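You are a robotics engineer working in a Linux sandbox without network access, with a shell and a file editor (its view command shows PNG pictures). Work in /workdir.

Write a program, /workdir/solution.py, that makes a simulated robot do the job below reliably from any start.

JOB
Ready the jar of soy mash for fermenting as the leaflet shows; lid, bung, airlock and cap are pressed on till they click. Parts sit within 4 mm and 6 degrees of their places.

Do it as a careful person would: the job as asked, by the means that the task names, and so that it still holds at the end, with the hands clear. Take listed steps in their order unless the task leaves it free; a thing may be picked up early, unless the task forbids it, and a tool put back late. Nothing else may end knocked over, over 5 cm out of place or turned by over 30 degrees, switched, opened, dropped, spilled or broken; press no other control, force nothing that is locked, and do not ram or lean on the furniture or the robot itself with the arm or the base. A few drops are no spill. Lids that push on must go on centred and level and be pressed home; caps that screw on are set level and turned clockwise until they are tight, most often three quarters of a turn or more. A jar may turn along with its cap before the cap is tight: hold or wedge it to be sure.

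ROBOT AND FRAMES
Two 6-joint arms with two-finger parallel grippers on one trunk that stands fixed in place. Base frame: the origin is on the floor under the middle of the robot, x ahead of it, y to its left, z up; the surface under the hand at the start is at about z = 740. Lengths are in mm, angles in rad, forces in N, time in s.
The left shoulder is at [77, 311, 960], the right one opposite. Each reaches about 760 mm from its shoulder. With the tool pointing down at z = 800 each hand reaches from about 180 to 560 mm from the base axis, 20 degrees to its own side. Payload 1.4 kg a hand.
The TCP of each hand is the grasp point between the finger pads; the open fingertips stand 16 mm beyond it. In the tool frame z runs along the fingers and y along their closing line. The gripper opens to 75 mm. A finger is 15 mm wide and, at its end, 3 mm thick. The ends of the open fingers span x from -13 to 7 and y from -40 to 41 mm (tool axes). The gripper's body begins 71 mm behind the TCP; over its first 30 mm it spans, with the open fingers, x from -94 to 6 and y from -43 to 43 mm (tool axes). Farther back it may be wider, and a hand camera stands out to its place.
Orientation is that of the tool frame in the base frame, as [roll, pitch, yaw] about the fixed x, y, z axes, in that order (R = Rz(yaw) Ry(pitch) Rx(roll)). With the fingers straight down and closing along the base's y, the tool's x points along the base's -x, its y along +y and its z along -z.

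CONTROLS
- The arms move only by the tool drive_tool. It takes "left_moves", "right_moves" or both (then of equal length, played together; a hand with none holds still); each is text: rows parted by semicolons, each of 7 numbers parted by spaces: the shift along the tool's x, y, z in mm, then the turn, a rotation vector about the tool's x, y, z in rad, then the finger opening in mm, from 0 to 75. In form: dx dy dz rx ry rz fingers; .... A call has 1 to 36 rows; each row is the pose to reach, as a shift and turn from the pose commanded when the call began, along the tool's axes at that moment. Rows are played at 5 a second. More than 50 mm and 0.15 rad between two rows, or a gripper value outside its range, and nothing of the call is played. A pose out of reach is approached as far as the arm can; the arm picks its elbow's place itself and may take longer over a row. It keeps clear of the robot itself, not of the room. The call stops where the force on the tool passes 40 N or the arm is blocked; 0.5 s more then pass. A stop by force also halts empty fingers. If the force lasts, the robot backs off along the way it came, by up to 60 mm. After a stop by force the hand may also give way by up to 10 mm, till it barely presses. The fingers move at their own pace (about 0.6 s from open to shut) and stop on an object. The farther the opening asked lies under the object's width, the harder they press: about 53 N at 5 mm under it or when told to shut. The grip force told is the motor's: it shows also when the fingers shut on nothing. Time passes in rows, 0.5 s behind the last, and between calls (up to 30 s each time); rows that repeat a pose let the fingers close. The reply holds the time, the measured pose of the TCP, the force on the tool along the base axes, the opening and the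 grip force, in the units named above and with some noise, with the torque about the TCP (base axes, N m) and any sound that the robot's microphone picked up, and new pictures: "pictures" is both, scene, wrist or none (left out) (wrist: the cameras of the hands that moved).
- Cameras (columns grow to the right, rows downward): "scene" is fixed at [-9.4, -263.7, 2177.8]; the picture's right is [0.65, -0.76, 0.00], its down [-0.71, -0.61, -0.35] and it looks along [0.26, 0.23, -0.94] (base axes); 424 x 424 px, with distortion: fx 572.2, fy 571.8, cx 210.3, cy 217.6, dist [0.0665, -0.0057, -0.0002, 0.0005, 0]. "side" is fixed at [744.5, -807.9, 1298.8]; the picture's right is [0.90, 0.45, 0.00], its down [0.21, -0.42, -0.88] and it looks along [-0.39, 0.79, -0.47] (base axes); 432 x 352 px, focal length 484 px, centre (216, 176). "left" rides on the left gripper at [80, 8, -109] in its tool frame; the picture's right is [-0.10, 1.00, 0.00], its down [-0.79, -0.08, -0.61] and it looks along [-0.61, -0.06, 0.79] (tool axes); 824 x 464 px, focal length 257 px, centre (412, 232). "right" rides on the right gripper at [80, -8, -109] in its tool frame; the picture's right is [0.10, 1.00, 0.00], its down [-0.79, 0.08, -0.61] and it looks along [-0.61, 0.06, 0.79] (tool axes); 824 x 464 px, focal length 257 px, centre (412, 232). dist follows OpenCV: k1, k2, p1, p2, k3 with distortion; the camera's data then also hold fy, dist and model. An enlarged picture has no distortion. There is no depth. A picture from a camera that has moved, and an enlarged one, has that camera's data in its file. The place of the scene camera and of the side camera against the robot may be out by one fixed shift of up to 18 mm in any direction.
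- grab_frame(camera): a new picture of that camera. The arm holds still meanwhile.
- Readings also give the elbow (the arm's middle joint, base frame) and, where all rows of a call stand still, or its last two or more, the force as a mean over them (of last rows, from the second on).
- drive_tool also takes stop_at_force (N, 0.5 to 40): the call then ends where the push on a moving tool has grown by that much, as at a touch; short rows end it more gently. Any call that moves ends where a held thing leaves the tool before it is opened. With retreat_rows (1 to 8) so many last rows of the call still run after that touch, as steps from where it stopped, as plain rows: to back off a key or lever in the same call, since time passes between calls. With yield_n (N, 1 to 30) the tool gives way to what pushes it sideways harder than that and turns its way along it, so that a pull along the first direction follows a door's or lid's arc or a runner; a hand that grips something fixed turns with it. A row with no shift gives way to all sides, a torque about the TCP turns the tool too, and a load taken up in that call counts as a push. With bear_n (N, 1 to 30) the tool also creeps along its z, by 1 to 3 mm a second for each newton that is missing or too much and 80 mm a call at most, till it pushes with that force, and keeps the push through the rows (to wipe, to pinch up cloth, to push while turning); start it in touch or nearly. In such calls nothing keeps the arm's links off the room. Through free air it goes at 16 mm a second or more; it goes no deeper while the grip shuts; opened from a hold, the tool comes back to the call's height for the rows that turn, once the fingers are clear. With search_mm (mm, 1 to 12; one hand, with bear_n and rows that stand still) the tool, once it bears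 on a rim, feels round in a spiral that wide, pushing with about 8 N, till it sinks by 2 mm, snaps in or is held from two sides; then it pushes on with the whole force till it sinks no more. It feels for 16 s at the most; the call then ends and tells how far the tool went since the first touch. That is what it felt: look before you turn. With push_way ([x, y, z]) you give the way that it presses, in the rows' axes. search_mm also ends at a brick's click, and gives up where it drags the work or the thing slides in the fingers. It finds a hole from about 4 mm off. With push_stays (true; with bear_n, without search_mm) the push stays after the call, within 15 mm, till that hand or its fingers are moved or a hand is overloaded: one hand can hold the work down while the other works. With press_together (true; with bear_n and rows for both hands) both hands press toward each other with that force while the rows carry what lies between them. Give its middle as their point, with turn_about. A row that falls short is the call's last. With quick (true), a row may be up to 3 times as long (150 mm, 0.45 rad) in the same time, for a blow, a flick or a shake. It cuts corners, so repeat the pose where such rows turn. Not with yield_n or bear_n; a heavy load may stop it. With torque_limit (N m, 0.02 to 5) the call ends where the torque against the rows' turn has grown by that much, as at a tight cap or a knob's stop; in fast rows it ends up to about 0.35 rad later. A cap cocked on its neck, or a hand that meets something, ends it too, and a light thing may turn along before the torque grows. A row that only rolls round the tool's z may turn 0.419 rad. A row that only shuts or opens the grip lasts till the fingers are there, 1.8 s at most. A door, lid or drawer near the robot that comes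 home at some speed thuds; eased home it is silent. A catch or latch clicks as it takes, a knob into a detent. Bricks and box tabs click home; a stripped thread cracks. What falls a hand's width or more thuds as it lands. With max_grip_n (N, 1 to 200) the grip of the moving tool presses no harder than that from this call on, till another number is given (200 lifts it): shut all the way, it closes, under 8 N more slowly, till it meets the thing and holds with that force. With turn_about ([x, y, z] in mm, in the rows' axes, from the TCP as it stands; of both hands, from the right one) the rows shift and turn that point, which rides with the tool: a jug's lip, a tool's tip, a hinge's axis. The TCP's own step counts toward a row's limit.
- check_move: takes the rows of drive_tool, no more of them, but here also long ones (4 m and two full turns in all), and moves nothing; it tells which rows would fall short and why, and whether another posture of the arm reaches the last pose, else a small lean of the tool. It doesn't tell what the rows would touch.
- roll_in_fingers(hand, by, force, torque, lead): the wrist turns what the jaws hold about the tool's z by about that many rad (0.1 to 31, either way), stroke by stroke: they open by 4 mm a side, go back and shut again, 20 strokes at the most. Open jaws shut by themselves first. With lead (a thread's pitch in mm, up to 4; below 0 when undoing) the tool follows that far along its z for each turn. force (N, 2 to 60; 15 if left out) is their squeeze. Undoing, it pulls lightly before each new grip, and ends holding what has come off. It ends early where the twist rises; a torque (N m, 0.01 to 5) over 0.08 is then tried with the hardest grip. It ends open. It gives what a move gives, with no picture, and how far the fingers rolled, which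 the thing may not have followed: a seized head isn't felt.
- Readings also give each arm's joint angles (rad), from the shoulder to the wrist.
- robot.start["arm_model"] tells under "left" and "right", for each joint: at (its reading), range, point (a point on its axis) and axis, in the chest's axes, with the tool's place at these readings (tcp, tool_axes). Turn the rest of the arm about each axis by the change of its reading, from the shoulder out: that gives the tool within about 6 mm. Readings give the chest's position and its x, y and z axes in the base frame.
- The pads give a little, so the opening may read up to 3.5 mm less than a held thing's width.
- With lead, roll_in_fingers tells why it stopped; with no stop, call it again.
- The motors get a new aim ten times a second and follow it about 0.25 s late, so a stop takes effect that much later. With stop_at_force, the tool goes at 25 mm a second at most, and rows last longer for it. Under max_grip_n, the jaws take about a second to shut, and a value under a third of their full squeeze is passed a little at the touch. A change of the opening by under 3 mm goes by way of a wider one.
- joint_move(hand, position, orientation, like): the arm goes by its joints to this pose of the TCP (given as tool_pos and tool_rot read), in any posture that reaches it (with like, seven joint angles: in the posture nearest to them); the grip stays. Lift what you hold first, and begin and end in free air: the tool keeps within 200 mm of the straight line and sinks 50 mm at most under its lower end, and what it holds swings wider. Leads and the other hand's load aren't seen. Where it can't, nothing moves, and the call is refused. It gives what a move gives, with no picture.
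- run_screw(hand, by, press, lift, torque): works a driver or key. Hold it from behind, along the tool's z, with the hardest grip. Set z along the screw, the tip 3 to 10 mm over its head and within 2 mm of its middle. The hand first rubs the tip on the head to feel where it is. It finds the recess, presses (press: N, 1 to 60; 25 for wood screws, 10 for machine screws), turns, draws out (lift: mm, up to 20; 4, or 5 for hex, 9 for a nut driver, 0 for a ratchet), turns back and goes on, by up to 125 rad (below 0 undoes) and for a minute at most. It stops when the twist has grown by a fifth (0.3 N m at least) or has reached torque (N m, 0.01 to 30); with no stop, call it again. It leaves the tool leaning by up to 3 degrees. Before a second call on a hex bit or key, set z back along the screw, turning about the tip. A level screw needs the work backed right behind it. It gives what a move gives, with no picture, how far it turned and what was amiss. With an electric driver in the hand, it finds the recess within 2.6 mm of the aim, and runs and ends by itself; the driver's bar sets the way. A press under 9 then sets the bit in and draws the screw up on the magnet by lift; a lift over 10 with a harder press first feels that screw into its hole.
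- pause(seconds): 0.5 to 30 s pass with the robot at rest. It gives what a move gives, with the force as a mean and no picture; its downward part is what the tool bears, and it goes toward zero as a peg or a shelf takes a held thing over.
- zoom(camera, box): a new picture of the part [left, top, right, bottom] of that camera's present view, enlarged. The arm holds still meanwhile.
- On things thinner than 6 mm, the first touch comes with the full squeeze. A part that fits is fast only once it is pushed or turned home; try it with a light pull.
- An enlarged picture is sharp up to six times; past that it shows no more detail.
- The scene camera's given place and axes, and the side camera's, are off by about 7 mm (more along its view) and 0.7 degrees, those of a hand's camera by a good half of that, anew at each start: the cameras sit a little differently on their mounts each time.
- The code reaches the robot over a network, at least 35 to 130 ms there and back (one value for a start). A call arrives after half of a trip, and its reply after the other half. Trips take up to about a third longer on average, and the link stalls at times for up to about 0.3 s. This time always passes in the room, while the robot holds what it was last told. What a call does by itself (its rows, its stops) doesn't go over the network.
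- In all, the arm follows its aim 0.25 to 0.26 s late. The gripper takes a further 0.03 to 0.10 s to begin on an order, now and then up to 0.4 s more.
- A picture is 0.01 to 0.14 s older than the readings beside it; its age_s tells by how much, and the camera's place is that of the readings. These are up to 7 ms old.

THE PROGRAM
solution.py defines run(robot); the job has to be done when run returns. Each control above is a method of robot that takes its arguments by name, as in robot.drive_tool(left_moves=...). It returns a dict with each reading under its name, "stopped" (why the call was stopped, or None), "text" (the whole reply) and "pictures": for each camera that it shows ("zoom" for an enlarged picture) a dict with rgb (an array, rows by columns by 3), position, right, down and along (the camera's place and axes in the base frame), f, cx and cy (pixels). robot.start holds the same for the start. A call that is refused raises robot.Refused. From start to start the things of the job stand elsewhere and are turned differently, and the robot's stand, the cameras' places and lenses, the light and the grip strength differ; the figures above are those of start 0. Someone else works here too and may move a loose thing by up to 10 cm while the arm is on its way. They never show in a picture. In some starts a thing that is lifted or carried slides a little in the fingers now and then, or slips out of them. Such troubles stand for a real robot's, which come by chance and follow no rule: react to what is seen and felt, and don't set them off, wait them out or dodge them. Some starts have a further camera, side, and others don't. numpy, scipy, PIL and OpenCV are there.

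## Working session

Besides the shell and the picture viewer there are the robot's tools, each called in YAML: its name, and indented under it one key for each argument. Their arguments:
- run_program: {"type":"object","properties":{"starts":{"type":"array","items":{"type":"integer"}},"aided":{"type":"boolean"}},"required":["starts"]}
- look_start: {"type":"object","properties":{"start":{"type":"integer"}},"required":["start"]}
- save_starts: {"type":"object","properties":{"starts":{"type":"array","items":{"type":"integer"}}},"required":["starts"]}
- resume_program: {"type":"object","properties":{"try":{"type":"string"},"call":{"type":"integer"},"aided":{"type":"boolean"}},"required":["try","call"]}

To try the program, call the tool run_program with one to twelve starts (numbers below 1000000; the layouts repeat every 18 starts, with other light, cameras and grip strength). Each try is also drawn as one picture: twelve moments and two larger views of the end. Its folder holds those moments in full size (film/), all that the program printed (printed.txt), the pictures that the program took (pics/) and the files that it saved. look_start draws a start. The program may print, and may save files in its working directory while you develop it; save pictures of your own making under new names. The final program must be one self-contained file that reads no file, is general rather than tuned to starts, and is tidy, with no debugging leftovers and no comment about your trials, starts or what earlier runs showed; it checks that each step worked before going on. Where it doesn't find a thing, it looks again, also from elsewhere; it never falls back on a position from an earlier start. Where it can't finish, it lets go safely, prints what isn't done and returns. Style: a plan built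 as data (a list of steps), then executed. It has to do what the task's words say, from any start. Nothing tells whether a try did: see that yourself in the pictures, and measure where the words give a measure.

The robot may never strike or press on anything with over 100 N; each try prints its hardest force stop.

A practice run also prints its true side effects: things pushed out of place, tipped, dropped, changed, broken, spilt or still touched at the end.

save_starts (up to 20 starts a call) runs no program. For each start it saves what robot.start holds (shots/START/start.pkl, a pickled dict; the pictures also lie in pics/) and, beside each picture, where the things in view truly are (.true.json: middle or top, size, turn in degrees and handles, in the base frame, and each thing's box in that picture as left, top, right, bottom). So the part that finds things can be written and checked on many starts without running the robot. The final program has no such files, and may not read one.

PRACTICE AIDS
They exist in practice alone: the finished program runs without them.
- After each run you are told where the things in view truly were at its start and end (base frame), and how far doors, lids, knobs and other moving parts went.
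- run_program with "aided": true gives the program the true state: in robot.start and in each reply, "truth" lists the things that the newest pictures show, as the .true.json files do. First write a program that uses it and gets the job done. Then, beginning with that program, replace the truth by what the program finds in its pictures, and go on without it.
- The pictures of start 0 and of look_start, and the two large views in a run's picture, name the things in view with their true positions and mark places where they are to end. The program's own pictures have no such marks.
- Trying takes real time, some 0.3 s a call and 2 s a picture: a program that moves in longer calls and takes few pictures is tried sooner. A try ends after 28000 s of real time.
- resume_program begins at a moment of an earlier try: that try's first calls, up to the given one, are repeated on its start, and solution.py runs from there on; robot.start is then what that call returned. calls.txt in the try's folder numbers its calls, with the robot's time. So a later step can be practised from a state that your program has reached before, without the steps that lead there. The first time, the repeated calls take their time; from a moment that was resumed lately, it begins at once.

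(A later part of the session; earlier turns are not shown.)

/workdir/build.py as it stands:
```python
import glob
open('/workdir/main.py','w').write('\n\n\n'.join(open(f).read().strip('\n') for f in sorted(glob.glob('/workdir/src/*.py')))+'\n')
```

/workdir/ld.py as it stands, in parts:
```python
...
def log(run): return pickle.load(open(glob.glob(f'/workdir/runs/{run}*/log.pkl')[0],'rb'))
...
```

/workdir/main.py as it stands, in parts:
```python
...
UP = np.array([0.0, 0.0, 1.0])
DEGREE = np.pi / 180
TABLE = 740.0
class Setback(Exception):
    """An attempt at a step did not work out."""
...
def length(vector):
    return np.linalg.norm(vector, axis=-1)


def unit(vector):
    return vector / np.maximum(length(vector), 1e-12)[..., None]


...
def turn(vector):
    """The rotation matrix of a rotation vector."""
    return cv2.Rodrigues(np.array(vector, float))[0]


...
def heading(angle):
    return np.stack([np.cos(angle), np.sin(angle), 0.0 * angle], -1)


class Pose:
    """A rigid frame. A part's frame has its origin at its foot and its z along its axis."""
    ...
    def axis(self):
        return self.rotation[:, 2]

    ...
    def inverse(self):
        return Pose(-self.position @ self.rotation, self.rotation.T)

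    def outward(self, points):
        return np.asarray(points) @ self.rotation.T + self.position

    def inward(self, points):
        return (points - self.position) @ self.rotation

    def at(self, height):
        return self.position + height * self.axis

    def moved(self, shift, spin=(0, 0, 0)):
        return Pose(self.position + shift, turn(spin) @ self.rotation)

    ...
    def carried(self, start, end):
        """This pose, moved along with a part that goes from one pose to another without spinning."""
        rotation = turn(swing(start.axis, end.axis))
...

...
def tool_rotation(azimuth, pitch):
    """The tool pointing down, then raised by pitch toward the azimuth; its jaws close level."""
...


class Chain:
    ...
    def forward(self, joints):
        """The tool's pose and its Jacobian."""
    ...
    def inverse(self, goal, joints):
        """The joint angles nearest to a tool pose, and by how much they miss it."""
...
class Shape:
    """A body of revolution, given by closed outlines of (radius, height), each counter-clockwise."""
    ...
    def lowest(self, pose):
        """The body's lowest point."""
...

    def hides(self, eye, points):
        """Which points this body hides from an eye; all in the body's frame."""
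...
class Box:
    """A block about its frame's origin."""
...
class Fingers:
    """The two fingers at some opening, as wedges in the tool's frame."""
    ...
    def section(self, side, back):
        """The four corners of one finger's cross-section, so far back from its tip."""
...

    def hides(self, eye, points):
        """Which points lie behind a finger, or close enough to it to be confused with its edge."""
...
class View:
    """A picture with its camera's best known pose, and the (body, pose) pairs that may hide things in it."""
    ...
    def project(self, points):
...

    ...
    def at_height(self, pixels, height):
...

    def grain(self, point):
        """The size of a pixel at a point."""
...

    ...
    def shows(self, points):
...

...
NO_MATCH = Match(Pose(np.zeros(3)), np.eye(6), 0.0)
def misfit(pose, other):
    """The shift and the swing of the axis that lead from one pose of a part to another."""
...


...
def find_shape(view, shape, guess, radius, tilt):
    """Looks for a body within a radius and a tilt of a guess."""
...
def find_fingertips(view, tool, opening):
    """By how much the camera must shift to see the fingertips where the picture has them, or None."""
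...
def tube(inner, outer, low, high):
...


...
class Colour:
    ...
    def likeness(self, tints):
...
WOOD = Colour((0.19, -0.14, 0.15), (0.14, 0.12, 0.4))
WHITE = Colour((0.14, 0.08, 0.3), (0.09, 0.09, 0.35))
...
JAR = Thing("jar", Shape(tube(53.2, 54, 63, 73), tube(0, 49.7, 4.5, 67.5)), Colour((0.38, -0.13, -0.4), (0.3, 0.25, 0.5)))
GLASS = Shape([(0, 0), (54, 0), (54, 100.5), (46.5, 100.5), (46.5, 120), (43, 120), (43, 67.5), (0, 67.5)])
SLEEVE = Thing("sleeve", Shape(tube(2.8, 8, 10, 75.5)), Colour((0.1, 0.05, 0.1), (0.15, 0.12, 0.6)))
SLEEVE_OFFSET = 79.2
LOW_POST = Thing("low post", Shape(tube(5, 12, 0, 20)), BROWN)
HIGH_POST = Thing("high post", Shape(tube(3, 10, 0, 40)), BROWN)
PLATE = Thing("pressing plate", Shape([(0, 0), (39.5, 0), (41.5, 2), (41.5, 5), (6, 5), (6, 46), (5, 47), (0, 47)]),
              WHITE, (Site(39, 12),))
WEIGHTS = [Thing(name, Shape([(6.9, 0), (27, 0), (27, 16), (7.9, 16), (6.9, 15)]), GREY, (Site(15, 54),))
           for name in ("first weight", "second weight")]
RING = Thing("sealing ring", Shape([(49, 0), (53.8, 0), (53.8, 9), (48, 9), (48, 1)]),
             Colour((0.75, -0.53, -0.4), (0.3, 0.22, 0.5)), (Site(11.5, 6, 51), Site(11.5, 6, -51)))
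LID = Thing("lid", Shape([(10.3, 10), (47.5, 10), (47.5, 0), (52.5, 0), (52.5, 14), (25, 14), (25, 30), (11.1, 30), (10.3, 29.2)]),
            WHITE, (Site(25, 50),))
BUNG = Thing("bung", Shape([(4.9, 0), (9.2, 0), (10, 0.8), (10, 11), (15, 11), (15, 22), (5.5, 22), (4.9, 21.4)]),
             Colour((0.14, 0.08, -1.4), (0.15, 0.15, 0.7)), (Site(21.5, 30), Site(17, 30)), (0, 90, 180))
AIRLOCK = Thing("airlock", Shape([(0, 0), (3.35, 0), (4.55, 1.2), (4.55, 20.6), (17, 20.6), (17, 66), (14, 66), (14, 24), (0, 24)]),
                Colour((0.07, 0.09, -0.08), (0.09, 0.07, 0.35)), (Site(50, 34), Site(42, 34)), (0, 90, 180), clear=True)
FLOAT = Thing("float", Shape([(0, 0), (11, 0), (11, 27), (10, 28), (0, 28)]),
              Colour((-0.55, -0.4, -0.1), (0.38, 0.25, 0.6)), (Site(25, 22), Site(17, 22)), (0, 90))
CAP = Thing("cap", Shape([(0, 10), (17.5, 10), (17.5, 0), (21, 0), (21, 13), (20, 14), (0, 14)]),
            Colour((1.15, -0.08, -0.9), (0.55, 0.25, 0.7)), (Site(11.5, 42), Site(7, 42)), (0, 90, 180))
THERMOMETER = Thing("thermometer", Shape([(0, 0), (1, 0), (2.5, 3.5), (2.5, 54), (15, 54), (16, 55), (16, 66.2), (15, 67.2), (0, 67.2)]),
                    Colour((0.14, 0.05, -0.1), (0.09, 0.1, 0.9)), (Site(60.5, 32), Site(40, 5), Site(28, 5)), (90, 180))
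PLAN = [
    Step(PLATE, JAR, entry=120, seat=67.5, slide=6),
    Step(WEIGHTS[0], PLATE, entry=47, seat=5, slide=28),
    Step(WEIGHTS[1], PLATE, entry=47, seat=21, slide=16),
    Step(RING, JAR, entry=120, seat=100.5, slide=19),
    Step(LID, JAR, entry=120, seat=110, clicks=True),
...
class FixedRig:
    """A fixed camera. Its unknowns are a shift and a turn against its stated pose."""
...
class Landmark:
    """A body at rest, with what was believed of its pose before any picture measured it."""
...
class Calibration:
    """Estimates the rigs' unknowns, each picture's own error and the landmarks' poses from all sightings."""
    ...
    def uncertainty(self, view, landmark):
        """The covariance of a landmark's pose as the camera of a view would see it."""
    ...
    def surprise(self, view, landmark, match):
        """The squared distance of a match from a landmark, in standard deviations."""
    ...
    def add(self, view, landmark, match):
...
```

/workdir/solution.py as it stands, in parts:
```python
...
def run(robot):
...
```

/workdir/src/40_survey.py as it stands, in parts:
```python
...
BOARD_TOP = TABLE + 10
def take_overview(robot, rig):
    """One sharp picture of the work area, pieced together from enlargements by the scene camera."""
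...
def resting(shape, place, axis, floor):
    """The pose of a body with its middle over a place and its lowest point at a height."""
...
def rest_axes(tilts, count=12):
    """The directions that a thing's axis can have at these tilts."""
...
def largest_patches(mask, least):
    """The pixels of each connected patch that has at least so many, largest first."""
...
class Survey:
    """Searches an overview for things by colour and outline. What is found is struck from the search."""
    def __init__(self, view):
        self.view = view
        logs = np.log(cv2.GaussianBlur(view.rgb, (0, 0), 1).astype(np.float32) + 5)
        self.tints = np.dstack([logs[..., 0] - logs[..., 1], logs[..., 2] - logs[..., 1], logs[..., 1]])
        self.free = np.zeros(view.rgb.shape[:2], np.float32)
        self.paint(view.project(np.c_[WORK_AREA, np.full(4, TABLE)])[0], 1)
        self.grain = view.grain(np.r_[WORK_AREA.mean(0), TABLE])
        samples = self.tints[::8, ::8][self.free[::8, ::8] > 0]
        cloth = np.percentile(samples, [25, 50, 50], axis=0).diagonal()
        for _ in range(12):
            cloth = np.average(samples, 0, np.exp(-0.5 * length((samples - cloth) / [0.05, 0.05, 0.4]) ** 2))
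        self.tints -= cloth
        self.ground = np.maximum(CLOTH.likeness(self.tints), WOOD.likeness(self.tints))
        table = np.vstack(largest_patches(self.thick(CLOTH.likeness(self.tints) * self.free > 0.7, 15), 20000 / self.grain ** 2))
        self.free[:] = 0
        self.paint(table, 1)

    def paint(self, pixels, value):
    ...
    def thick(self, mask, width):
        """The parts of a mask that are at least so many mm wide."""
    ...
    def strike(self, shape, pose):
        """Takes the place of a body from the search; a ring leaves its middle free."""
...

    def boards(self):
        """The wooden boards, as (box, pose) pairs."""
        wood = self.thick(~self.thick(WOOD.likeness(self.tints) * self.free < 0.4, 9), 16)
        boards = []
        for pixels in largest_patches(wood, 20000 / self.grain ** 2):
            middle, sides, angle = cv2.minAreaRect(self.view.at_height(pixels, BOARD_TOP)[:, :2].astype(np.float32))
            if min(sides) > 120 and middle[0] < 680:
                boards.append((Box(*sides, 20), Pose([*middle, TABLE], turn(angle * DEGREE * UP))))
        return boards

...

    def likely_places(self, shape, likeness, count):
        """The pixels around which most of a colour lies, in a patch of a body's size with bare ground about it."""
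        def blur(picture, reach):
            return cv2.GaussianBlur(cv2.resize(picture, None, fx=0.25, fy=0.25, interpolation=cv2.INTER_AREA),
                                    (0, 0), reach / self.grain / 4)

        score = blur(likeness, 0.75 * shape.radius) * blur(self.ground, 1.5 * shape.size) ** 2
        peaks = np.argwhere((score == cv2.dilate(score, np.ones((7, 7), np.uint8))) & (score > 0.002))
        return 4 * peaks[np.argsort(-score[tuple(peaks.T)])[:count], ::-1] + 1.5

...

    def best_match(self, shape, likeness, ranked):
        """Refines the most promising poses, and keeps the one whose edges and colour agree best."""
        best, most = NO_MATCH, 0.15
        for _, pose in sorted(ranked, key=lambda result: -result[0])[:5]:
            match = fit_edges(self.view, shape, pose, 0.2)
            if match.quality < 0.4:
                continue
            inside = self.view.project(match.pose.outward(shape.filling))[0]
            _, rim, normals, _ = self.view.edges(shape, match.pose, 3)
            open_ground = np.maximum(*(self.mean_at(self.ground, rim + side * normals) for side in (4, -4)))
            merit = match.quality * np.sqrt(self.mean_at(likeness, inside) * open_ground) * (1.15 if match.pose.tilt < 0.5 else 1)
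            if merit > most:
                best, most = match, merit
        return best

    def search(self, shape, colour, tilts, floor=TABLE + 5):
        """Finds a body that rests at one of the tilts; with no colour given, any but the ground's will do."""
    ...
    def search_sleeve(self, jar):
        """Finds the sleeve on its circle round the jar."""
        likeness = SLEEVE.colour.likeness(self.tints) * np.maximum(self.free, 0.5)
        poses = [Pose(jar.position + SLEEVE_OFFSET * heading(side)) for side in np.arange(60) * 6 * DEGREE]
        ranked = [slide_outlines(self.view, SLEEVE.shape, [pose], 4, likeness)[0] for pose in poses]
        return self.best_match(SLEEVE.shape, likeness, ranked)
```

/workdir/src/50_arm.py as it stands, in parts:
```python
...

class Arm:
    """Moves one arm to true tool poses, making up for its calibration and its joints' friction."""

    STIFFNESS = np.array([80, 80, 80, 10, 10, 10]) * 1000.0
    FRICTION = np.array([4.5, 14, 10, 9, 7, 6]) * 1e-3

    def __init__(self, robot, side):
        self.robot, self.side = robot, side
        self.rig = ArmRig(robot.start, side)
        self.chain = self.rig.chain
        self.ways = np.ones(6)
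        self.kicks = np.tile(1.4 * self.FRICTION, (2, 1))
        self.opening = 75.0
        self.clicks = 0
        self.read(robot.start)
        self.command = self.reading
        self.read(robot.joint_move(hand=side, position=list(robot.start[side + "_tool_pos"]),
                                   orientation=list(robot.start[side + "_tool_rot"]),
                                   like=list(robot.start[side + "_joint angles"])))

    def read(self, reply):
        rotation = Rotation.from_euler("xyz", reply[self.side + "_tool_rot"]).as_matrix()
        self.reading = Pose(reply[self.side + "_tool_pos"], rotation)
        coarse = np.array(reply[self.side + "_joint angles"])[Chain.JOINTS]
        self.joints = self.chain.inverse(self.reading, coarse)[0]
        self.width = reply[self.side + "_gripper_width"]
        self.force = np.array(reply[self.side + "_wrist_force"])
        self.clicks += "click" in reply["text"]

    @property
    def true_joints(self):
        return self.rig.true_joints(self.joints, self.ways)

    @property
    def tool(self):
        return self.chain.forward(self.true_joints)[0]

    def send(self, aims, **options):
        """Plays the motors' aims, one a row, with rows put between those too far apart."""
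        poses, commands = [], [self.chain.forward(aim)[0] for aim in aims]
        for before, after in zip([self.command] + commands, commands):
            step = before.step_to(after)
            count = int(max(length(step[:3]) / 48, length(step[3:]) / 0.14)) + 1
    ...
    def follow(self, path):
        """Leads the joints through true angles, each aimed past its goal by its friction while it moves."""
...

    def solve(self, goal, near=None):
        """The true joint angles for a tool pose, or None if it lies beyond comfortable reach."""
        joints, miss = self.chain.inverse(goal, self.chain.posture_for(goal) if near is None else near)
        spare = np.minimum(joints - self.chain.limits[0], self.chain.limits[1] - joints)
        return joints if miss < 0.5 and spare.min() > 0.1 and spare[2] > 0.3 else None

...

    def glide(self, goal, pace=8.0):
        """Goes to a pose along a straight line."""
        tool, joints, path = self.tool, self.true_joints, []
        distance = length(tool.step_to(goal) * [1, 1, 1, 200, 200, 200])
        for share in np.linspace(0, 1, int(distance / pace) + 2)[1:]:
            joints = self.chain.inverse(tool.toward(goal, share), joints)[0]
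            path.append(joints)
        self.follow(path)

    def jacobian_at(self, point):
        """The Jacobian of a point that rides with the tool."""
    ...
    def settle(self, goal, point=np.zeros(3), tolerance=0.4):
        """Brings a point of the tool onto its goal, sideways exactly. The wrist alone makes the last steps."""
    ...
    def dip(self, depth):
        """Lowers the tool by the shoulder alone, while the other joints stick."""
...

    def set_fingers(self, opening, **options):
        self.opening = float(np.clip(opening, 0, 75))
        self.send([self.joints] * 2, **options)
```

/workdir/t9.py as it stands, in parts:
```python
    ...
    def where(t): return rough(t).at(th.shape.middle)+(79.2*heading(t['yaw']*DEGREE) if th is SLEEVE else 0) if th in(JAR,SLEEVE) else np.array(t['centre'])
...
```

View /tmp/a.png

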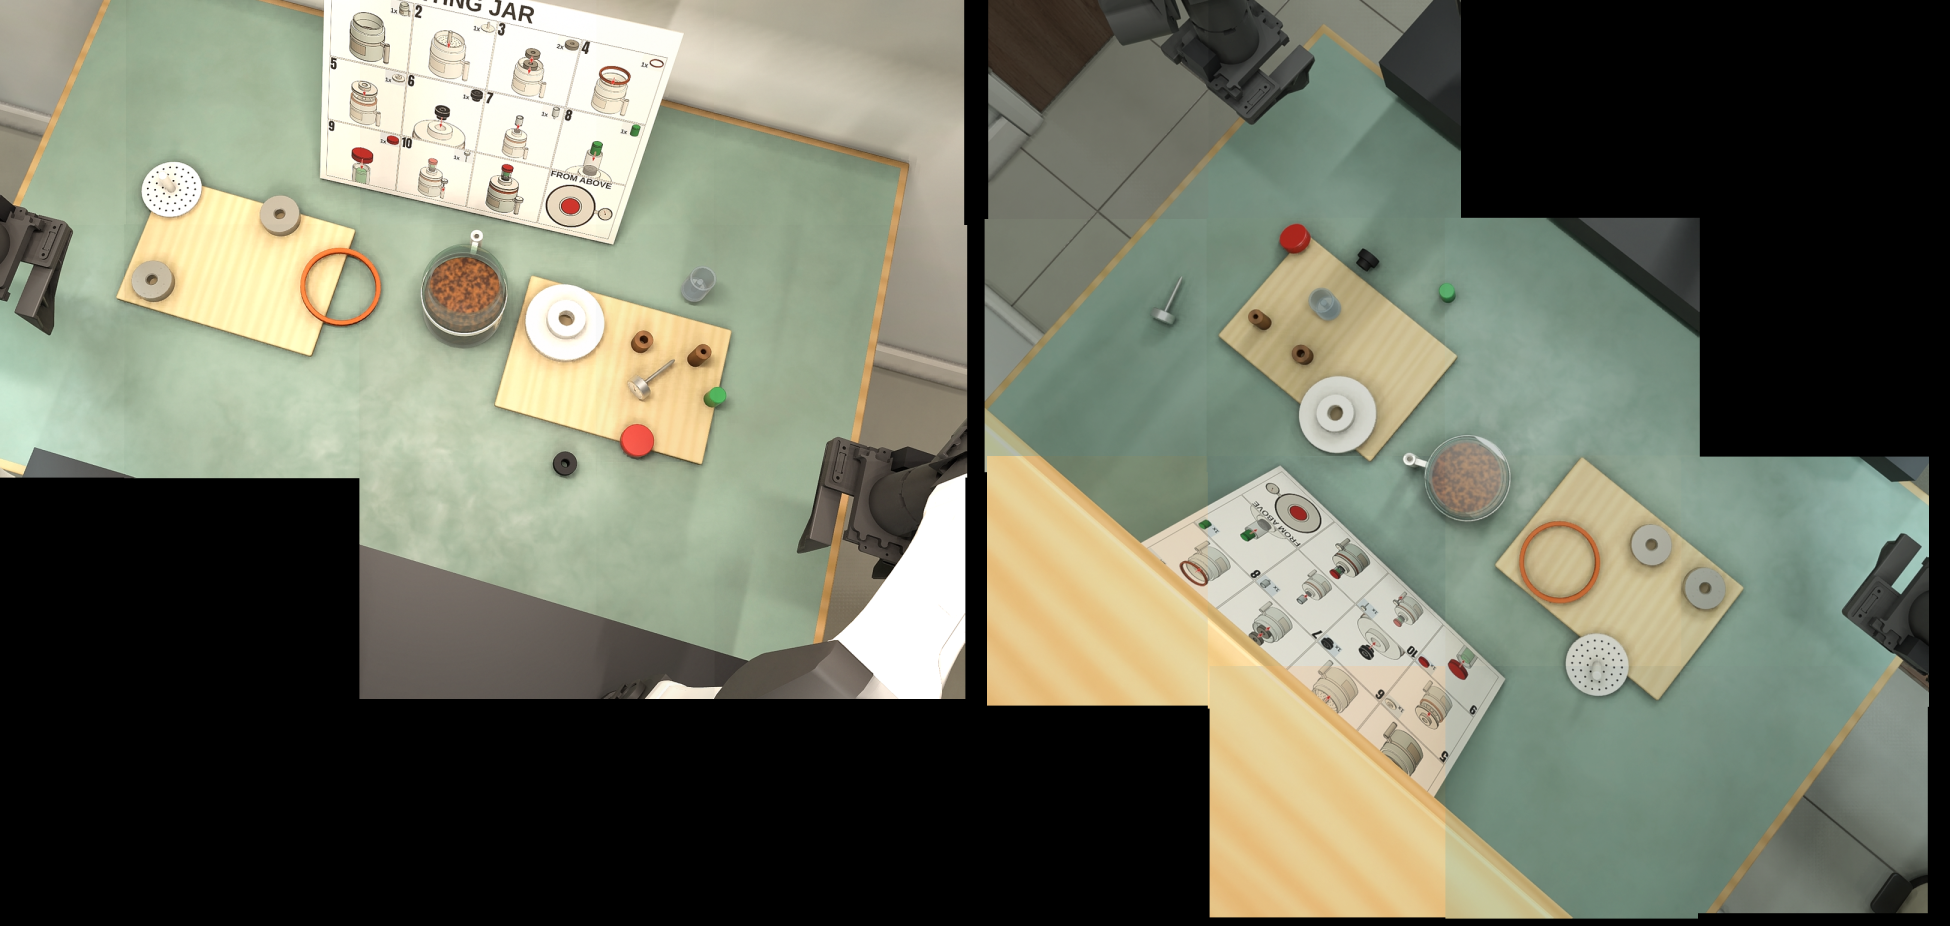

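```bash
cd /workdir && python3 - <<'EOF'
import re
p='src/50_arm.py';s=open(p).read()
a=s.index('    def solve(self, goal, near=None):');b=s.index('    def glide(')
s=s[:a]+'''    def reach(self, goal):
        """The true joint angles for a tool pose, or None if it lies beyond comfortable reach."""
        joints = self.chain.solve(goal)
        return joints if joints is not None and self.chain.spare(joints - self.rig.values[:6]).min() > 0.08 else None

    def travel(self, stations):
        """Goes through some sets of joint angles, easing in and out of each."""
        path = []
        for start, end in zip([self.true_joints] + stations, stations):
            shares = np.linspace(0, 1, int(length((end - start) * self.LEVERS) / 25) + 3)[1:]
            path += [start + (end - start) * share ** 2 * (3 - 2 * share) for share in shares]
        self.follow(path)

'''+s[b:]
s=s.replace('''    FRICTION = np.array([4.5, 14, 10, 9, 7, 6]) * 1e-3
''','''    FRICTION = np.array([4.5, 14, 10, 9, 7, 6]) * 1e-3
    LEVERS = np.array([500, 450, 400, 300, 250, 200])
''')
s=s.replace('''        self.clicks = 0
''','''        self.clicks = 0
        self.load, self.load_seat = None, None
        self.outward = 1 if side == "left" else -1
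        self.parking = Pose([280, 450 * self.outward, 990], tool_rotation(0, 0))
''')
s=s.replace('''    @property
    def tool(self):''','''    @property
    def posture(self):
        return self.joints.copy(), self.ways.copy()

    @property
    def tool(self):''')
s=s.replace('''    def set_fingers(''','''    def press(self, force):
        """Bears down with a force that swells and fades, by aiming each joint past its place as its stiffness asks."""
        push = self.jacobian_at(GRIP_POINT)[:3].T @ -UP * force / self.STIFFNESS
        self.send([self.joints + push * share for share in np.interp(np.arange(1, 20), [0, 9, 12, 17], [0, 1, 1, 0.1])])

    def set_fingers(''')
s=s.replace('''class Arm:''','''GRIP_POINT = np.array([1.0, 0.0, 10.0])
PALM = Shape(tube(0, 65, 0, 200))
PALM_SEAT = Pose([-44, 0, -271])
CAMERA_HOUSING = Shape(tube(0, 22, 0, 28))
CAMERA_HOUSING_SEAT = Pose([85, 0, -131])


def hand_cloud(opening):
    """Points all over a hand, in the tool's frame."""
    sections = [Fingers(opening).section(side, back) for side in (1, -1) for back in (0, 4, 8, 13, 19, 26, 35, 46, 60, 78)]
    fingers = [np.linspace(corners[:2], corners[2:], int(np.ptp(corners[:, 0]) / 9) + 2).reshape(-1, 3) for corners in sections]
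    palm = itertools.product(np.linspace(-94, 8, 6), np.linspace(-58, 58, 7), (-71, -103, -135))
    camera = itertools.product((25, 48, 71, 99), (-20, 0, 20), (-103, -131))
    wrist = itertools.product((-80, -8), (-40, 0, 40), (-170, -220, -270))
    return np.vstack([*fingers, *palm, *camera, *wrist])


def hand_bodies(tool):
    return [(PALM, tool * PALM_SEAT), (CAMERA_HOUSING, tool * CAMERA_HOUSING_SEAT)]


class Arm:''')
open(p,'w').write(s)

p='src/40_survey.py';s=open(p).read()
a=s.index('    def boards(self):');b=s.index('    def likely_places(')
s=s[:a]+'''    def find_boards(self):
        wood = self.thick(~self.thick(WOOD.likeness(self.tints) * self.free < 0.4, 9), 16)
        self.wood = [cv2.convexHull(pixels.astype(np.float32))[:, 0] for pixels in largest_patches(wood, 20000 / self.grain ** 2)]

    def find_leaflet(self):
        paper = self.thick(~self.thick(WHITE.likeness(self.tints) * self.free < 0.4, 4), 7)
        for pixels in largest_patches(paper, 8000 / self.grain ** 2):
            points = self.view.at_height(pixels, TABLE)
            if np.percentile(points[:, 0], 1) > 520 and np.ptp(points[:, 1]) > 200:
                self.paint(pixels, 0)
                self.paper = [pixels[::20]]
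                return

    def boards(self):
        """The wooden boards, as (box, pose) pairs."""
        rectangles = [cv2.minAreaRect(self.view.at_height(pixels, BOARD_TOP)[:, :2].astype(np.float32)) for pixels in self.wood]
        return [(Box(*sides, 20), Pose([*middle, TABLE], turn(angle * DEGREE * UP)))
                for middle, sides, angle in rectangles if min(sides) > 120 and middle[0] < 680]

    def fixtures(self):
        """The boards, and the leaflet that leans back behind the jar, as (box, pose) pairs."""
        fixtures = self.boards()
        for pixels in self.paper:
            points = self.view.at_height(pixels, TABLE)
            front = np.percentile(points[:, 0], 1)
            across = points[points[:, 0] < front + 40, 1]
            foot = Pose([front, (across.min() + across.max()) / 2, TABLE], turn([0, 15 * DEGREE, 0]))
            fixtures.append((Box(100, np.ptp(across), 280), foot * Pose([50, 0, 140])))
        return fixtures

    def landmark(self, shape, pose):
        """A landmark for a body that was seen at a pose, set down on what lies under it."""
        pixel = self.view.project(pose.at(shape.middle))[0]
        place = self.view.at_height(pixel, TABLE + 5 + pose.at(shape.middle)[2] - shape.lowest(pose)[2])
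        aside = min([board.distance(frame.inward(place) * [1, 1, 0]) for board, frame in self.boards()], default=0)
        on_board, on_table = aside <= -10, aside > shape.radius + 8
        floor = BOARD_TOP if on_board else TABLE if on_table else TABLE + 5
        if (on_board or on_table) and abs(pose.axis[2]) > 0.9:
            return Landmark(resting(shape, place, UP * np.sign(pose.axis[2]), floor), 20, 0.5, 0.005)
        return Landmark(resting(shape, place, pose.axis, floor), 20, 4, 0.25)

'''+s[b:]
s=s.replace('''        self.view = view
        logs''','''        self.view, self.wood, self.paper = view, [], []
        logs''')
s=s.replace('''    def best_match(self, shape, likeness, ranked):
''','''    def best_match(self, shape, likeness, ranked, apart=True):
''').replace('''for side in (4, -4)))
''','''for side in (4, -4))) if apart else 1
''').replace('return self.best_match(SLEEVE.shape, likeness, ranked)','return self.best_match(SLEEVE.shape, likeness, ranked, apart=False)')
open(p,'w').write(s)
EOF
cat > src/60_bench.py <<'EOF'
# ---------------------------------------------------------------------------------- the bench

def clearance(cloud, tools, obstacles):
    """For each tool pose, the room that a cloud of points has to spare; farther from the fingertips it needs more."""
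    points = np.array([tool.outward(cloud) for tool in tools])
    gaps = points[..., 2] - TABLE
    for body, pose in obstacles:
        gaps = np.minimum(gaps, body.distance(pose.inward(points)))
    return (gaps - 1 - 0.05 * np.maximum(16 - cloud[:, 2], 0)).min(1)


def zoom_box(view, points, margin):
    """The part of a picture that holds some points and a margin in mm, enlarged six times at the most."""
    pixels = view.project(points)[0].clip(0, view.size)
    low, high = pixels.min(0), pixels.max(0)
    half = np.clip(((high - low + 2 * margin / view.grain(points.mean(0))) / view.size).max(), 1 / 6, 1) * view.size / 2
    middle = np.clip((low + high) / 2, half, view.size - half)
    return [round(float(value)) for value in (*(middle - half), *(middle + half))]


class Bench:
    """Knows where everything is, looks with the cameras and moves the arms clear of it all."""

    SEARCH_ORDER = [LID, PLATE, RING, *WEIGHTS, CAP, FLOAT, BUNG, HIGH_POST, LOW_POST, AIRLOCK, THERMOMETER]

    def __init__(self, robot):
        self.robot = robot
        self.arms = [Arm(robot, side) for side in ("left", "right")]
        self.scene = FixedRig(robot.start["pictures"]["scene"])
        self.calibration = Calibration([self.scene] + [arm.rig for arm in self.arms])
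        self.marks, self.fixtures, self.done = {}, [], []
        self.overview = None

    def other(self, arm):
        return self.arms[self.arms[0] is arm]

    def pose(self, thing):
        for arm in self.arms:
            if arm.load is thing:
                return arm.tool * arm.load_seat
        return self.marks[thing].pose

    def obstacles(self, without=None):
        return self.fixtures + [(GLASS if thing is JAR else thing.shape, self.pose(thing))
                                for thing in self.marks if thing is not without]

    def screens(self, without=None):
        return [(thing.shape, self.pose(thing)) for thing in self.marks if thing is not without and not thing.clear]

    def adjust(self):
        self.calibration.adjust()
        self.fixtures = self.overview.fixtures()

    def survey(self):
        """Parks the arms and finds everything anew from above."""
        self.park()
        self.overview = survey = Survey(take_overview(self.robot, self.scene))
        self.marks = {}
        survey.find_boards()
        self.find_assembly(survey)
        for thing in self.SEARCH_ORDER:
            if thing is RING:
                survey.find_leaflet()
            if thing not in self.marks:
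                match = survey.search(thing.shape, thing.colour, thing.rests)
                if match is not NO_MATCH:
                    self.enter(thing, survey.landmark(thing.shape, match.pose), match)
        self.adjust()

    def enter(self, thing, mark, match):
        self.marks[thing] = mark
        self.calibration.add(self.overview.view, mark, match)
        self.overview.strike(thing.shape, match.pose)
        self.overview.view.screens.append((thing.shape, mark.pose))

    def find_assembly(self, survey):
        """Finds the jar by the topmost of its wide parts, and its sleeve."""
        seats = {JAR: 0.0}
        for step in self.done:
            seats[step.part] = seats.get(step.base, 0) + step.seat
        top = [JAR, *(step.part for step in self.done if step.base is JAR)][-1]
        match = survey.search(top.shape, top.colour, [0], TABLE + seats[top])
        if match is NO_MATCH:
            raise Setback("the jar is not to be seen")
        height = seats[top] + top.shape.middle
        jar = Pose(survey.view.at_height(survey.view.project(match.pose.at(top.shape.middle))[0], TABLE + height) - height * UP)
        self.marks.update({thing: Landmark(Pose(jar.at(seat)), 20, 0.5 if thing is JAR else 2, 0.003 if thing is JAR else 0.02)
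                           for thing, seat in seats.items()})
        self.enter(top, self.marks[top], match)
        survey.strike(GLASS, jar)
        match = survey.search_sleeve(jar)
        if match is not NO_MATCH:
            place = jar.position + SLEEVE_OFFSET * unit((match.pose.position - jar.position) * [1, 1, 0])
            self.enter(SLEEVE, Landmark(Pose(place), 20, 0.5, 0.003), match)

    def frame(self, arm):
        """The geometry of the picture that a hand's camera would take now."""
        return View(self.robot.start["pictures"][arm.side], arm.rig, arm.posture)

    def photograph(self, arm, box):
        return View(self.robot.zoom(camera=arm.side, box=box)["pictures"]["zoom"], arm.rig, arm.posture)

    def calibrate(self):
        """Seats each hand's camera by its fingertips, and has it look over the table from several sides."""
        for arm in self.arms:
            tips = arm.tool.outward(np.vstack([Fingers(arm.width).section(side, 0) for side in (1, -1)]))
            shift = find_fingertips(self.photograph(arm, zoom_box(self.frame(arm), tips, 20)), arm.tool, arm.width)
            if shift is not None:
                arm.rig.rough_seat = arm.rig.rough_seat.moved(shift @ arm.tool.rotation)
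            for x, y, azimuth, pitch in (420, 330, 0, 12), (340, 260, 15, 30), (420, 170, -35, 28):
                self.move(arm, Pose([x, y * arm.outward, 940], tool_rotation(azimuth * arm.outward * DEGREE, pitch * DEGREE)))
                self.look(arm)
            self.move(arm, arm.parking)

    def look(self, arm, wanted=(), slack=0.0):
        """Measures all that a hand's camera shows around the wanted things, and gives what it found."""
        frame = self.frame(arm)
        box = [0, 0, *frame.size.tolist()]
        if wanted:
            box = zoom_box(frame, np.vstack([self.pose(thing).outward(thing.shape.skin) for thing in wanted]), 8 + slack)
        view = self.photograph(arm, box)
        hands = [(Fingers(hand.width), hand.tool) for hand in self.arms] + hand_bodies(self.other(arm).tool)
        found = []
        for thing in sorted(self.marks, key=lambda thing: (thing not in wanted, -thing.shape.size)):
            view.screens = hands + self.screens(without=thing)
            if self.sight(view, thing, thing in wanted, slack):
                found.append(thing)
                if len(found) < 3 and not wanted:
                    self.adjust()
        self.adjust()
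        return found

    def sight(self, view, thing, wanted, slack):
        """Measures one thing in a picture. A wanted thing that is not where it was gets a new landmark."""
        mark, shape = self.marks[thing], thing.shape
        if view.grain(mark.pose.at(shape.middle)) > shape.size / 14 or view.shows(mark.pose.outward(shape.skin)).mean() < (0.15 if wanted else 0.5):
            return False
        spread = np.sqrt(self.calibration.uncertainty(view, mark).diagonal())
        match = find_shape(view, shape, mark.pose, min(3 * spread[:3].max() + slack * wanted, 45), min(2 * spread[3:].min(), 0.45))
        if match.quality < (0.4 if wanted else 0.55):
            return False
        if self.calibration.surprise(view, mark, match) > 30:
            if not wanted:
                return False
            self.marks[thing] = mark = Landmark(mark.pose, 20, *np.maximum(mark.spread[2:4], 0 if thing in (JAR, SLEEVE) else [2, 0.1]))
        self.calibration.add(view, mark, match)
        return True

    def move(self, arm, goal):
        """Takes a hand to a pose, on the lowest way that keeps it and its load well clear."""
        cloud = hand_cloud(arm.opening if arm.load is None else arm.width)
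        if arm.load:
            cloud = np.vstack([cloud, arm.load_seat.outward(arm.load.shape.skin)])
        partner = self.other(arm).tool
        obstacles = self.obstacles(without=arm.load) + hand_bodies(partner) + [(Box(110, 120, 110), partner * Pose([-40, 0, -35]))]
        ends = [arm.true_joints, arm.chain.solve(goal)]
        if ends[1] is None:
            raise Setback(f"the {arm.side} arm cannot reach that far")
        routes = []
        for detour, level in itertools.product(([], [arm.chain.solve(arm.parking)]), TABLE + np.arange(0, 360, 40)):
            up, over = (arm.chain.inverse(pose.moved(UP * max(level - pose.position[2], 0)), joints)[0]
                        for pose, joints in zip((arm.tool, goal), ends))
            stations = [ends[0], up, *detour, over, ends[1]]
            path = np.vstack([np.linspace(start, end, int(length((end - start) * arm.LEVERS) / 15) + 2)
                              for start, end in zip(stations, stations[1:])])
            tools = [arm.chain.forward(joints)[0] for joints in path]
            gaps = clearance(cloud, tools, obstacles)
            from_ends = [length(np.array([tool.position - tools[end].position for tool in tools])) for end in (0, -1)]
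            needed = np.min([gaps[0] + 0.1 * from_ends[0], gaps[-1] + 0.1 * from_ends[1]], 0).clip(max=20)
            routes.append(((gaps - needed).min(), stations))
            if routes[-1][0] > -2:
                break
        lack, stations = max(routes, key=lambda route: route[0])
        if lack < -15:
            raise Setback(f"the {arm.side} arm has no clear way")
        arm.travel([end for start, end in zip(stations, stations[1:]) if abs(end - start).max() > 0.005] or [ends[1]])

    def park(self):
        for arm in sorted(self.arms, key=lambda arm: -arm.tool.position[2]):
            self.move(arm, arm.parking)
EOF
cat > src/70_planning.py <<'EOF'
# ---------------------------------------------------------------------------------- planning

GAPE = 10.0  # by how much the fingers stand wider than a part, before they take it
HOVER = 45.0


@dataclass(frozen=True, eq=False)
class Hold:
    """A way to hold a part: at a site, with the tool pitched against the part's axis."""

    site: Site
    pitch: float

    def tool(self, pose, spin):
        rotation = pose.rotation @ tool_rotation(spin, self.pitch)
        return Pose(pose.at(self.site.height) + rotation @ ([0, self.site.aside, 0] - GRIP_POINT), rotation)


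@dataclass
class Transfer:
    """Which arm takes a part how, and the tool's poses where it picks it up and lets it go."""

    cost: float
    arm: Arm
    hold: Hold
    pick: Pose
    place: Pose
    final: bool = True


def raised(tool, height=HOVER):
    """A tool pose, lifted in the plane between its jaws."""
    jaws = tool.rotation[:, 1]
    return tool.moved(height * unit(UP - jaws * jaws[2]))


def possible_holds(part):
    """The holds in which only the pads touch the part."""
    holds = [Hold(site, pitch * DEGREE) for site in part.sites for pitch in range(-180, 180, 6)]
    lifted = Pose(UP * 1000)
    return [hold for hold in holds
            if clearance(hand_cloud(hold.site.width + GAPE), [hold.tool(lifted, 0.0)], [(part.shape, lifted)])[0] > 0]


def rate_holds(bench, arm, part, pose, holds, gape=GAPE, hover=HOVER):
    """For each hold that can be had with a part at a pose: its cost and the tool's pose, at the best spin."""
    spins = np.arctan2(pose.axis[1], pose.axis[0]) + np.arange(30) * 12 * DEGREE
    obstacles = [(body, frame) for body, frame in bench.obstacles(without=part)
                 if length(frame.position - pose.position) < 260 + body.size]
    rated = {}
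    for hold in holds:
        tools, costs = [], []
        for tool in (hold.tool(pose, spin) for spin in spins):
            if tool.axis[2] > -0.2 or abs(tool.rotation[2, 1]) > 0.45:
                continue
            joints = arm.reach(tool)
            above = None if joints is None else arm.reach(raised(tool, hover))
            if above is not None:
                spare = np.minimum(arm.chain.spare(joints), arm.chain.spare(above)).clip(0.05)
                tools.append(tool)
                costs.append(((0.15 / spare) ** 2).sum() + 0.4 * (joints[4] - np.pi / 2) ** 2 + 0.2 * joints[5] ** 2
                             + (tool.rotation[2, 1] / 0.3) ** 2)
        if tools:
            cloud = hand_cloud(hold.site.width + gape)
            gaps = clearance(cloud, tools + [raised(tool, 20) for tool in tools], obstacles).reshape(2, -1).min(0)
            costs = np.where(gaps > 0, costs + 4 / (2 + abs(gaps)), np.inf)
            if np.isfinite(costs.min()):
                rated[hold] = costs.min(), tools[costs.argmin()]
    return rated


def over_base(bench, step, height):
    """The upright pose of a step's part over the mouth of its base, with its foot at a height."""
    return Pose(bench.pose(step.base).at(step.entry) + UP * (height - step.entry))


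def staging_poses(bench, arm, part):
    """Poses in which a part could be laid down on bare table, to be taken anew."""
    obstacles = bench.obstacles(without=part)
    places = [np.array([x, y * arm.outward, TABLE]) for x in (280, 330, 380, 430) for y in range(0, 560, 40)]
    room = [min(body.distance(frame.inward(place + 8 * UP + 55 * heading(np.arange(12) * np.pi / 6))).min()
                for body, frame in obstacles) for place in places]
    places = [place for place, gap in zip(places, room) if gap > 25]
    places.sort(key=lambda place: length(place - [340, 330 * arm.outward, TABLE]))
    return [resting(part.shape, place, axis, TABLE + 1) for place in places[:12:3] for axis in rest_axes(part.rests)]


def plan_transfer(bench, step):
    """The best way to bring a part to its place; if no one hold serves at both ends, to a better pose on the table."""
    part, holds = step.part, possible_holds(step.part)
    target = over_base(bench, step, step.seat + step.slide)
    picks, places, transfers = {}, {}, []
    for arm in bench.arms:
        rated = rate_holds(bench, arm, part, target, holds, 6, step.entry - step.seat - step.slide + 35)
        places[arm] = {hold: (cost + part.sites.index(hold.site) * (not hold.site.aside) + ((hold.pitch - 0.6) / 0.35) ** 2, tool)
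                       for hold, (cost, tool) in rated.items()}
        picks[arm] = rate_holds(bench, arm, part, bench.pose(part), places[arm])
        transfers += [Transfer(cost + places[arm][hold][0], arm, hold, tool, places[arm][hold][1])
                      for hold, (cost, tool) in picks[arm].items()]
    for arm in [] if transfers else bench.arms:
        picks = rate_holds(bench, arm, part, bench.pose(part), holds)
        for pose in staging_poses(bench, arm, part) if picks else []:
            onward = [cost + places[heir][hold][0] for heir in bench.arms
                      for hold, (cost, _) in rate_holds(bench, heir, part, pose, places[heir]).items()]
            for hold, (cost, tool) in (rate_holds(bench, arm, part, pose, picks) if onward else {}).items():
                transfers.append(Transfer(picks[hold][0] + cost + min(onward), arm, hold, picks[hold][1], tool, final=False))
    if not transfers:
        raise Setback(f"the {part.name} cannot be taken as it lies")
    return min(transfers, key=lambda transfer: transfer.cost)


def watch_post(bench, step, transfer):
    """A pose for the free hand from which it sees the part meet its base, across the working hand's view."""
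    watcher, shape = bench.other(transfer.arm), step.part.shape
    held, base = over_base(bench, step, step.entry + 3), bench.pose(step.base)
    working = transfer.place.moved(UP * (step.entry + 3 - step.seat - step.slide))
    mouth = step.base.shape.skin[step.base.shape.skin[:, 2] > 0.7 * step.base.shape.height]
    points = np.vstack([held.outward(shape.skin), base.outward(mouth)])
    screens = [(body, pose) for body, pose in bench.screens(without=step.part) if body is not step.base.shape]
    screens += hand_bodies(working) + [(Fingers(transfer.hold.site.width), working)]
    obstacles = bench.obstacles() + hand_bodies(working) + hand_bodies(transfer.pick) + hand_bodies(raised(working))
    own_view = unit((held.position - (working * transfer.arm.rig.seat).position) * [1, 1, 0])
    posts = []
    for azimuth, elevation, distance in itertools.product(np.arange(-110, 21, 10) * DEGREE * watcher.outward,
                                                          np.array([18, 28, 38]) * DEGREE, (280, 340)):
        eye = held.position - distance * (heading(azimuth) * np.cos(elevation) - UP * np.sin(elevation))
        rotation = tool_rotation(azimuth, 58 * DEGREE - elevation)
        tool = Pose(eye - rotation @ watcher.rig.seat.position, rotation)
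        if eye[0] < 230 or watcher.reach(tool) is None or clearance(hand_cloud(75), [tool], obstacles)[0] < 15:
            continue
        hidden = np.any([body.hides(pose.inward(eye), pose.inward(points)) for body, pose in screens], 0)
        seen = np.prod([1.1 - share.mean() for share in np.split(hidden, [len(shape.skin)])])
        across = length(np.cross(own_view, heading(azimuth)))
        posts.append((seen * across * np.cos(elevation) - distance / 2000 - length(tool.position - watcher.tool.position) / 5000, tool))
    if not posts:
        raise Setback(f"there is no place from which to watch the {step.base.name}")
    return max(posts, key=lambda post: post[0])[1]
EOF
cat > src/80_work.py <<'EOF'
# ---------------------------------------------------------------------------------- the work

def take(bench, step):
    """Measures a part from close by and picks it up; gives the transfer that this begins."""
    part = step.part
    for _ in range(4):
        transfer, before = plan_transfer(bench, step), bench.pose(part)
        arm, watcher = transfer.arm, bench.other(transfer.arm)
        bench.move(watcher, watch_post(bench, step, transfer) if transfer.final else watcher.parking)
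        arm.opening = 75.0
        bench.move(arm, raised(transfer.pick))
        if part not in bench.look(arm, [part], slack=15):
            raise Setback(f"the {part.name} is not where it was")
        change = misfit(before, bench.pose(part))
        if length(change[:3]) < 6 and length(change[3:]) < 6 * DEGREE:
            break
    tool, width = transfer.pick.carried(before, bench.pose(part)), transfer.hold.site.width
    arm.opening = min(width + GAPE + 4, 75.0)
    arm.glide(raised(tool, 25))
    arm.opening = width + GAPE
    arm.glide(tool, 5)
    arm.settle(tool, GRIP_POINT, 1.0)
    arm.set_fingers(0)
    if not max(width - 5, 0.8) < arm.width < width + 2:
        raise Setback(f"the fingers missed the {part.name}")
    arm.load, arm.load_seat = part, arm.tool.inverse() * bench.pose(part)
    arm.glide(raised(arm.tool), 6)
    return transfer


def release(bench, arm, hover):
    """Lets go of the load and lifts the hand off it."""
    bench.marks[arm.load] = Landmark(bench.pose(arm.load), 5, 5, 0.15)
    arm.load = None
    arm.set_fingers(arm.width + 8)
    arm.glide(raised(arm.tool, hover), 5)


def watch(bench, arm, step, slack):
    """Measures the held part and its base with both hands' cameras."""
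    bench.marks[step.part] = Landmark(bench.pose(step.part), 1.5 + slack / 3, 1.5 + slack / 3, (2 + slack / 2) * DEGREE)
    found = []
    for hand in bench.other(arm), arm:
        found += bench.look(hand, [step.part, step.base], slack)
        arm.load_seat = arm.tool.inverse() * bench.marks[step.part].pose
    for thing in step.part, step.base:
        if thing not in found:
            raise Setback(f"the {thing.name} is not to be seen")


def tool_for(bench, arm, pose):
    """The tool pose that brings the load to a pose."""
    return arm.tool.carried(bench.pose(arm.load), pose)


def align(bench, arm, step):
    """Brings the held part upright and centred, just over the mouth of its base."""
    for _ in range(6):
        goal = tool_for(bench, arm, over_base(bench, step, step.entry + 3))
        if length(goal.position - arm.tool.position) > 4:
            arm.glide(goal, 4)
        arm.settle(goal, arm.load_seat.position)
        watch(bench, arm, step, 0)
        miss = misfit(bench.pose(step.part), over_base(bench, step, step.entry + 3))
        if length(miss[:2]) < 0.7 and abs(miss[2]) < 2 and length(miss[3:]) < 2 * DEGREE:
            return
    raise Setback(f"the {step.part.name} does not come into line")


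def lower(bench, arm, step):
    """Lowers the held part into its base, as far as there is room for the fingers; tells whether it went in."""
    heights = np.linspace(step.seat + step.slide, step.seat, int(step.slide) + 1)
    tools = [tool_for(bench, arm, over_base(bench, step, height)) for height in heights]
    fits = clearance(hand_cloud(arm.width + 9), tools, bench.obstacles(without=step.part)) > 0
    goal = tools[max(np.cumprod(fits).sum() - 1, 0)]
    depth = arm.tool.position[2] - goal.position[2]
    arm.dip(min(depth, 8))
    if depth > 10:
        arm.glide(goal, 3)
    return arm.tool.position[2] - goal.position[2] < max(0.45 * depth, 4)


def press_home(arm):
    """Presses harder each time, until the part clicks."""
    clicks = arm.clicks
    for force in 10, 16, 22, 28:
        arm.press(force)
        if arm.clicks > clicks:
            return


def insert(bench, step, transfer):
    arm = transfer.arm
    held = transfer.place.moved(UP * (step.entry + 25 - step.seat - step.slide))
    bench.move(arm, held)
    watch(bench, arm, step, 12)
    arm.glide(tool_for(bench, arm, over_base(bench, step, step.entry + 14)))
    for _ in range(3):
        align(bench, arm, step)
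        if lower(bench, arm, step):
            break
        arm.glide(raised(arm.tool, 10), 4)
        watch(bench, arm, step, 5)
    else:
        raise Setback(f"the {step.part.name} does not go in")
    if step.clicks:
        press_home(arm)
    top = max(pose.at(body.height)[2] for body, pose in bench.screens())
    release(bench, arm, np.clip(top + 30 - arm.tool.position[2], 35, 60))


def check(bench, step):
    """Measures whether a part sits in its place."""
    seat = over_base(bench, step, step.seat)
    bench.marks[step.part] = Landmark(seat, 4, 4, 0.1)
    found = [thing for arm in bench.arms for thing in bench.look(arm, [step.part, step.base], 3)]
    if step.part not in found:
        raise Setback(f"the {step.part.name} is not to be seen in its place")
    miss = misfit(bench.pose(step.part), over_base(bench, step, step.seat))
    return length(miss[:3]) < 3.5 and length(miss[3:]) < 5 * DEGREE


def fit(bench, step):
    """Does one step of the plan."""
    for _ in range(5):
        transfer = take(bench, step)
        if transfer.final:
            insert(bench, step, transfer)
            if check(bench, step):
                return
        else:
            bench.move(transfer.arm, raised(transfer.place))
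            transfer.arm.glide(transfer.place, 5)
            release(bench, transfer.arm, HOVER)
    raise Setback(f"the {step.part.name} does not stay in its place")
EOF
python3 build.py && python3 -c "import main"
```

```text
(no output)
```

```bash
cd /workdir && cat > t11.py <<'EOF'
from ld import *
import main
class Fake:
    def __init__(s,st): s.start=st
    def joint_move(s,**k): return s.start
def fake_send(self,aims,**o):
    self.joints=aims[-1].copy();self.rows=getattr(self,'rows',0)+len(aims)
Arm.send=fake_send
def desc(arm,t):
    z=t.axis;return 'az%4.0f p%3.0f q%s'%(np.arctan2(z[1],z[0])/DEGREE,np.arccos(-z[2])/DEGREE,arm.chain.solve(t).round(1))
for run in sys.argv[1:]:
  d=log(run);main.take_overview=lambda r,rig:View(d['over'],rig)
  B=Bench(Fake(d['start']));t0=time.time();B.survey();print(run,'survey %.0fs'%(time.time()-t0),[t.name for t in B.SEARCH_ORDER+[SLEEVE] if t not in B.marks])
  for step in PLAN:
    for k in range(3):
      t0=time.time()
      try:
        T=plan_transfer(B,step);t1=time.time();W=watch_post(B,step,T) if T.final else B.other(T.arm).parking;t2=time.time()
        B.move(B.other(T.arm),W);T.arm.opening=75;B.move(T.arm,raised(T.pick));T.arm.load=step.part;T.arm.load_seat=T.pick.inverse()*B.marks[step.part].pose;T.arm.width=T.hold.site.width
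        B.move(T.arm,T.place.moved(UP*(step.entry+25-step.seat-step.slide)));T.arm.load=None
      except Setback as e: print(step.part.name,e);T.arm.load=None;B.marks[step.part]=Landmark(over_base(B,step,step.seat));break
      print('%-8s'%step.part.name[-8:],T.arm.side[0],'F' if T.final else 's','c%.1f h%.0f/%.0f ph%4.0f'%(T.cost,T.hold.site.height,T.hold.site.aside,T.hold.pitch/DEGREE),desc(T.arm,T.pick),'|',desc(T.arm,T.place)[:12],'W',W.position.round(),desc(B.other(T.arm),W)[:12],'%.1f %.1f %.1f'%(t1-t0,t2-t1,time.time()-t2))
      if T.final: B.marks[step.part]=Landmark(over_base(B,step,step.seat));break
      B.marks[step.part]=Landmark(T.place*T.arm.load_seat)
EOF
python3 t11.py 020_start108 020_start114
```

```text
020_start108 survey 19s []
pressing plate there is no place from which to watch the jar
t weight l F c1.5 h15/0 ph  30 az  25 p 30 q[-0.4  0.4  2.3 -0.1  1.6  0.1] | az -36 p 30  W [340. -61. 964.] az  30 p 30  1.1 0.2 4.0
d weight l F c1.3 h15/0 ph  36 az  -3 p 36 q[-0.   0.7  1.8 -0.   1.5 -0. ] | az -36 p 36  W [340. -61. 964.] az  30 p 30  1.4 0.2 1.2
sealing ring there is no place from which to watch the jar
lid there is no place from which to watch the jar
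bung there is no place from which to watch the lid
airlock there is no place from which to watch the bung
float there is no place from which to watch the airlock
cap the cap cannot be taken as it lies
rmometer r s c9.9 h28/0 ph -90 az -35 p  4 q[0.1 0.8 1.4 0.8 1.6 0.7] | az  -0 p  0  W [280. 450. 990.] az   0 p  0  13.8 0.0 4.0
rmometer r F c8.7 h60/0 ph  78 az -66 p 13 q[ 0.4  0.3  2.6  0.3  1.8 -1.2] | az  96 p 78  W [424. 142. 892.] az -40 p 40  1.2 0.3 3.5
020_start114 survey 17s []
pressing plate there is no place from which to watch the jar
t weight l F c1.5 h15/0 ph  30 az  -0 p 30 q[-0.1  0.4  2.4 -0.1  1.5 -0.1] | az -36 p 30  W [347. -87. 963.] az  30 p 30  1.0 0.2 2.9
d weight l F c1.3 h15/0 ph  36 az -14 p 36 q[ 0.2  0.4  2.5 -0.3  1.5 -0.1] | az -36 p 36  W [347. -87. 963.] az  30 p 30  1.2 0.2 3.9
sealing ring there is no place from which to watch the jar
lid there is no place from which to watch the jar
bung there is no place from which to watch the lid
airlock there is no place from which to watch the bung
float there is no place from which to watch the airlock
cap      r F c1.9 h12/0 ph  36 az  59 p 22 q[-0.4  0.5  2.   0.5  1.2 -1.5] | az  36 p 36  W [ 347.   77. 1045.] az -30 p 30  2.4 0.2 2.8
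rmometer r s c3.7 h28/0 ph 120 az  20 p 27 q[-0.4  1.1  1.1  0.6  1.3 -0.7] | az  90 p 30  W [280. 450. 990.] az   0 p  0  17.1 0.0 4.2
rmometer r F c2.1 h60/0 ph  48 az -88 p 42 q[ 0.9  1.   1.7  1.1  2.  -0.5] | az  72 p 48  W [491. 109. 892.] az -80 p 40  1.7 0.2 3.9
```

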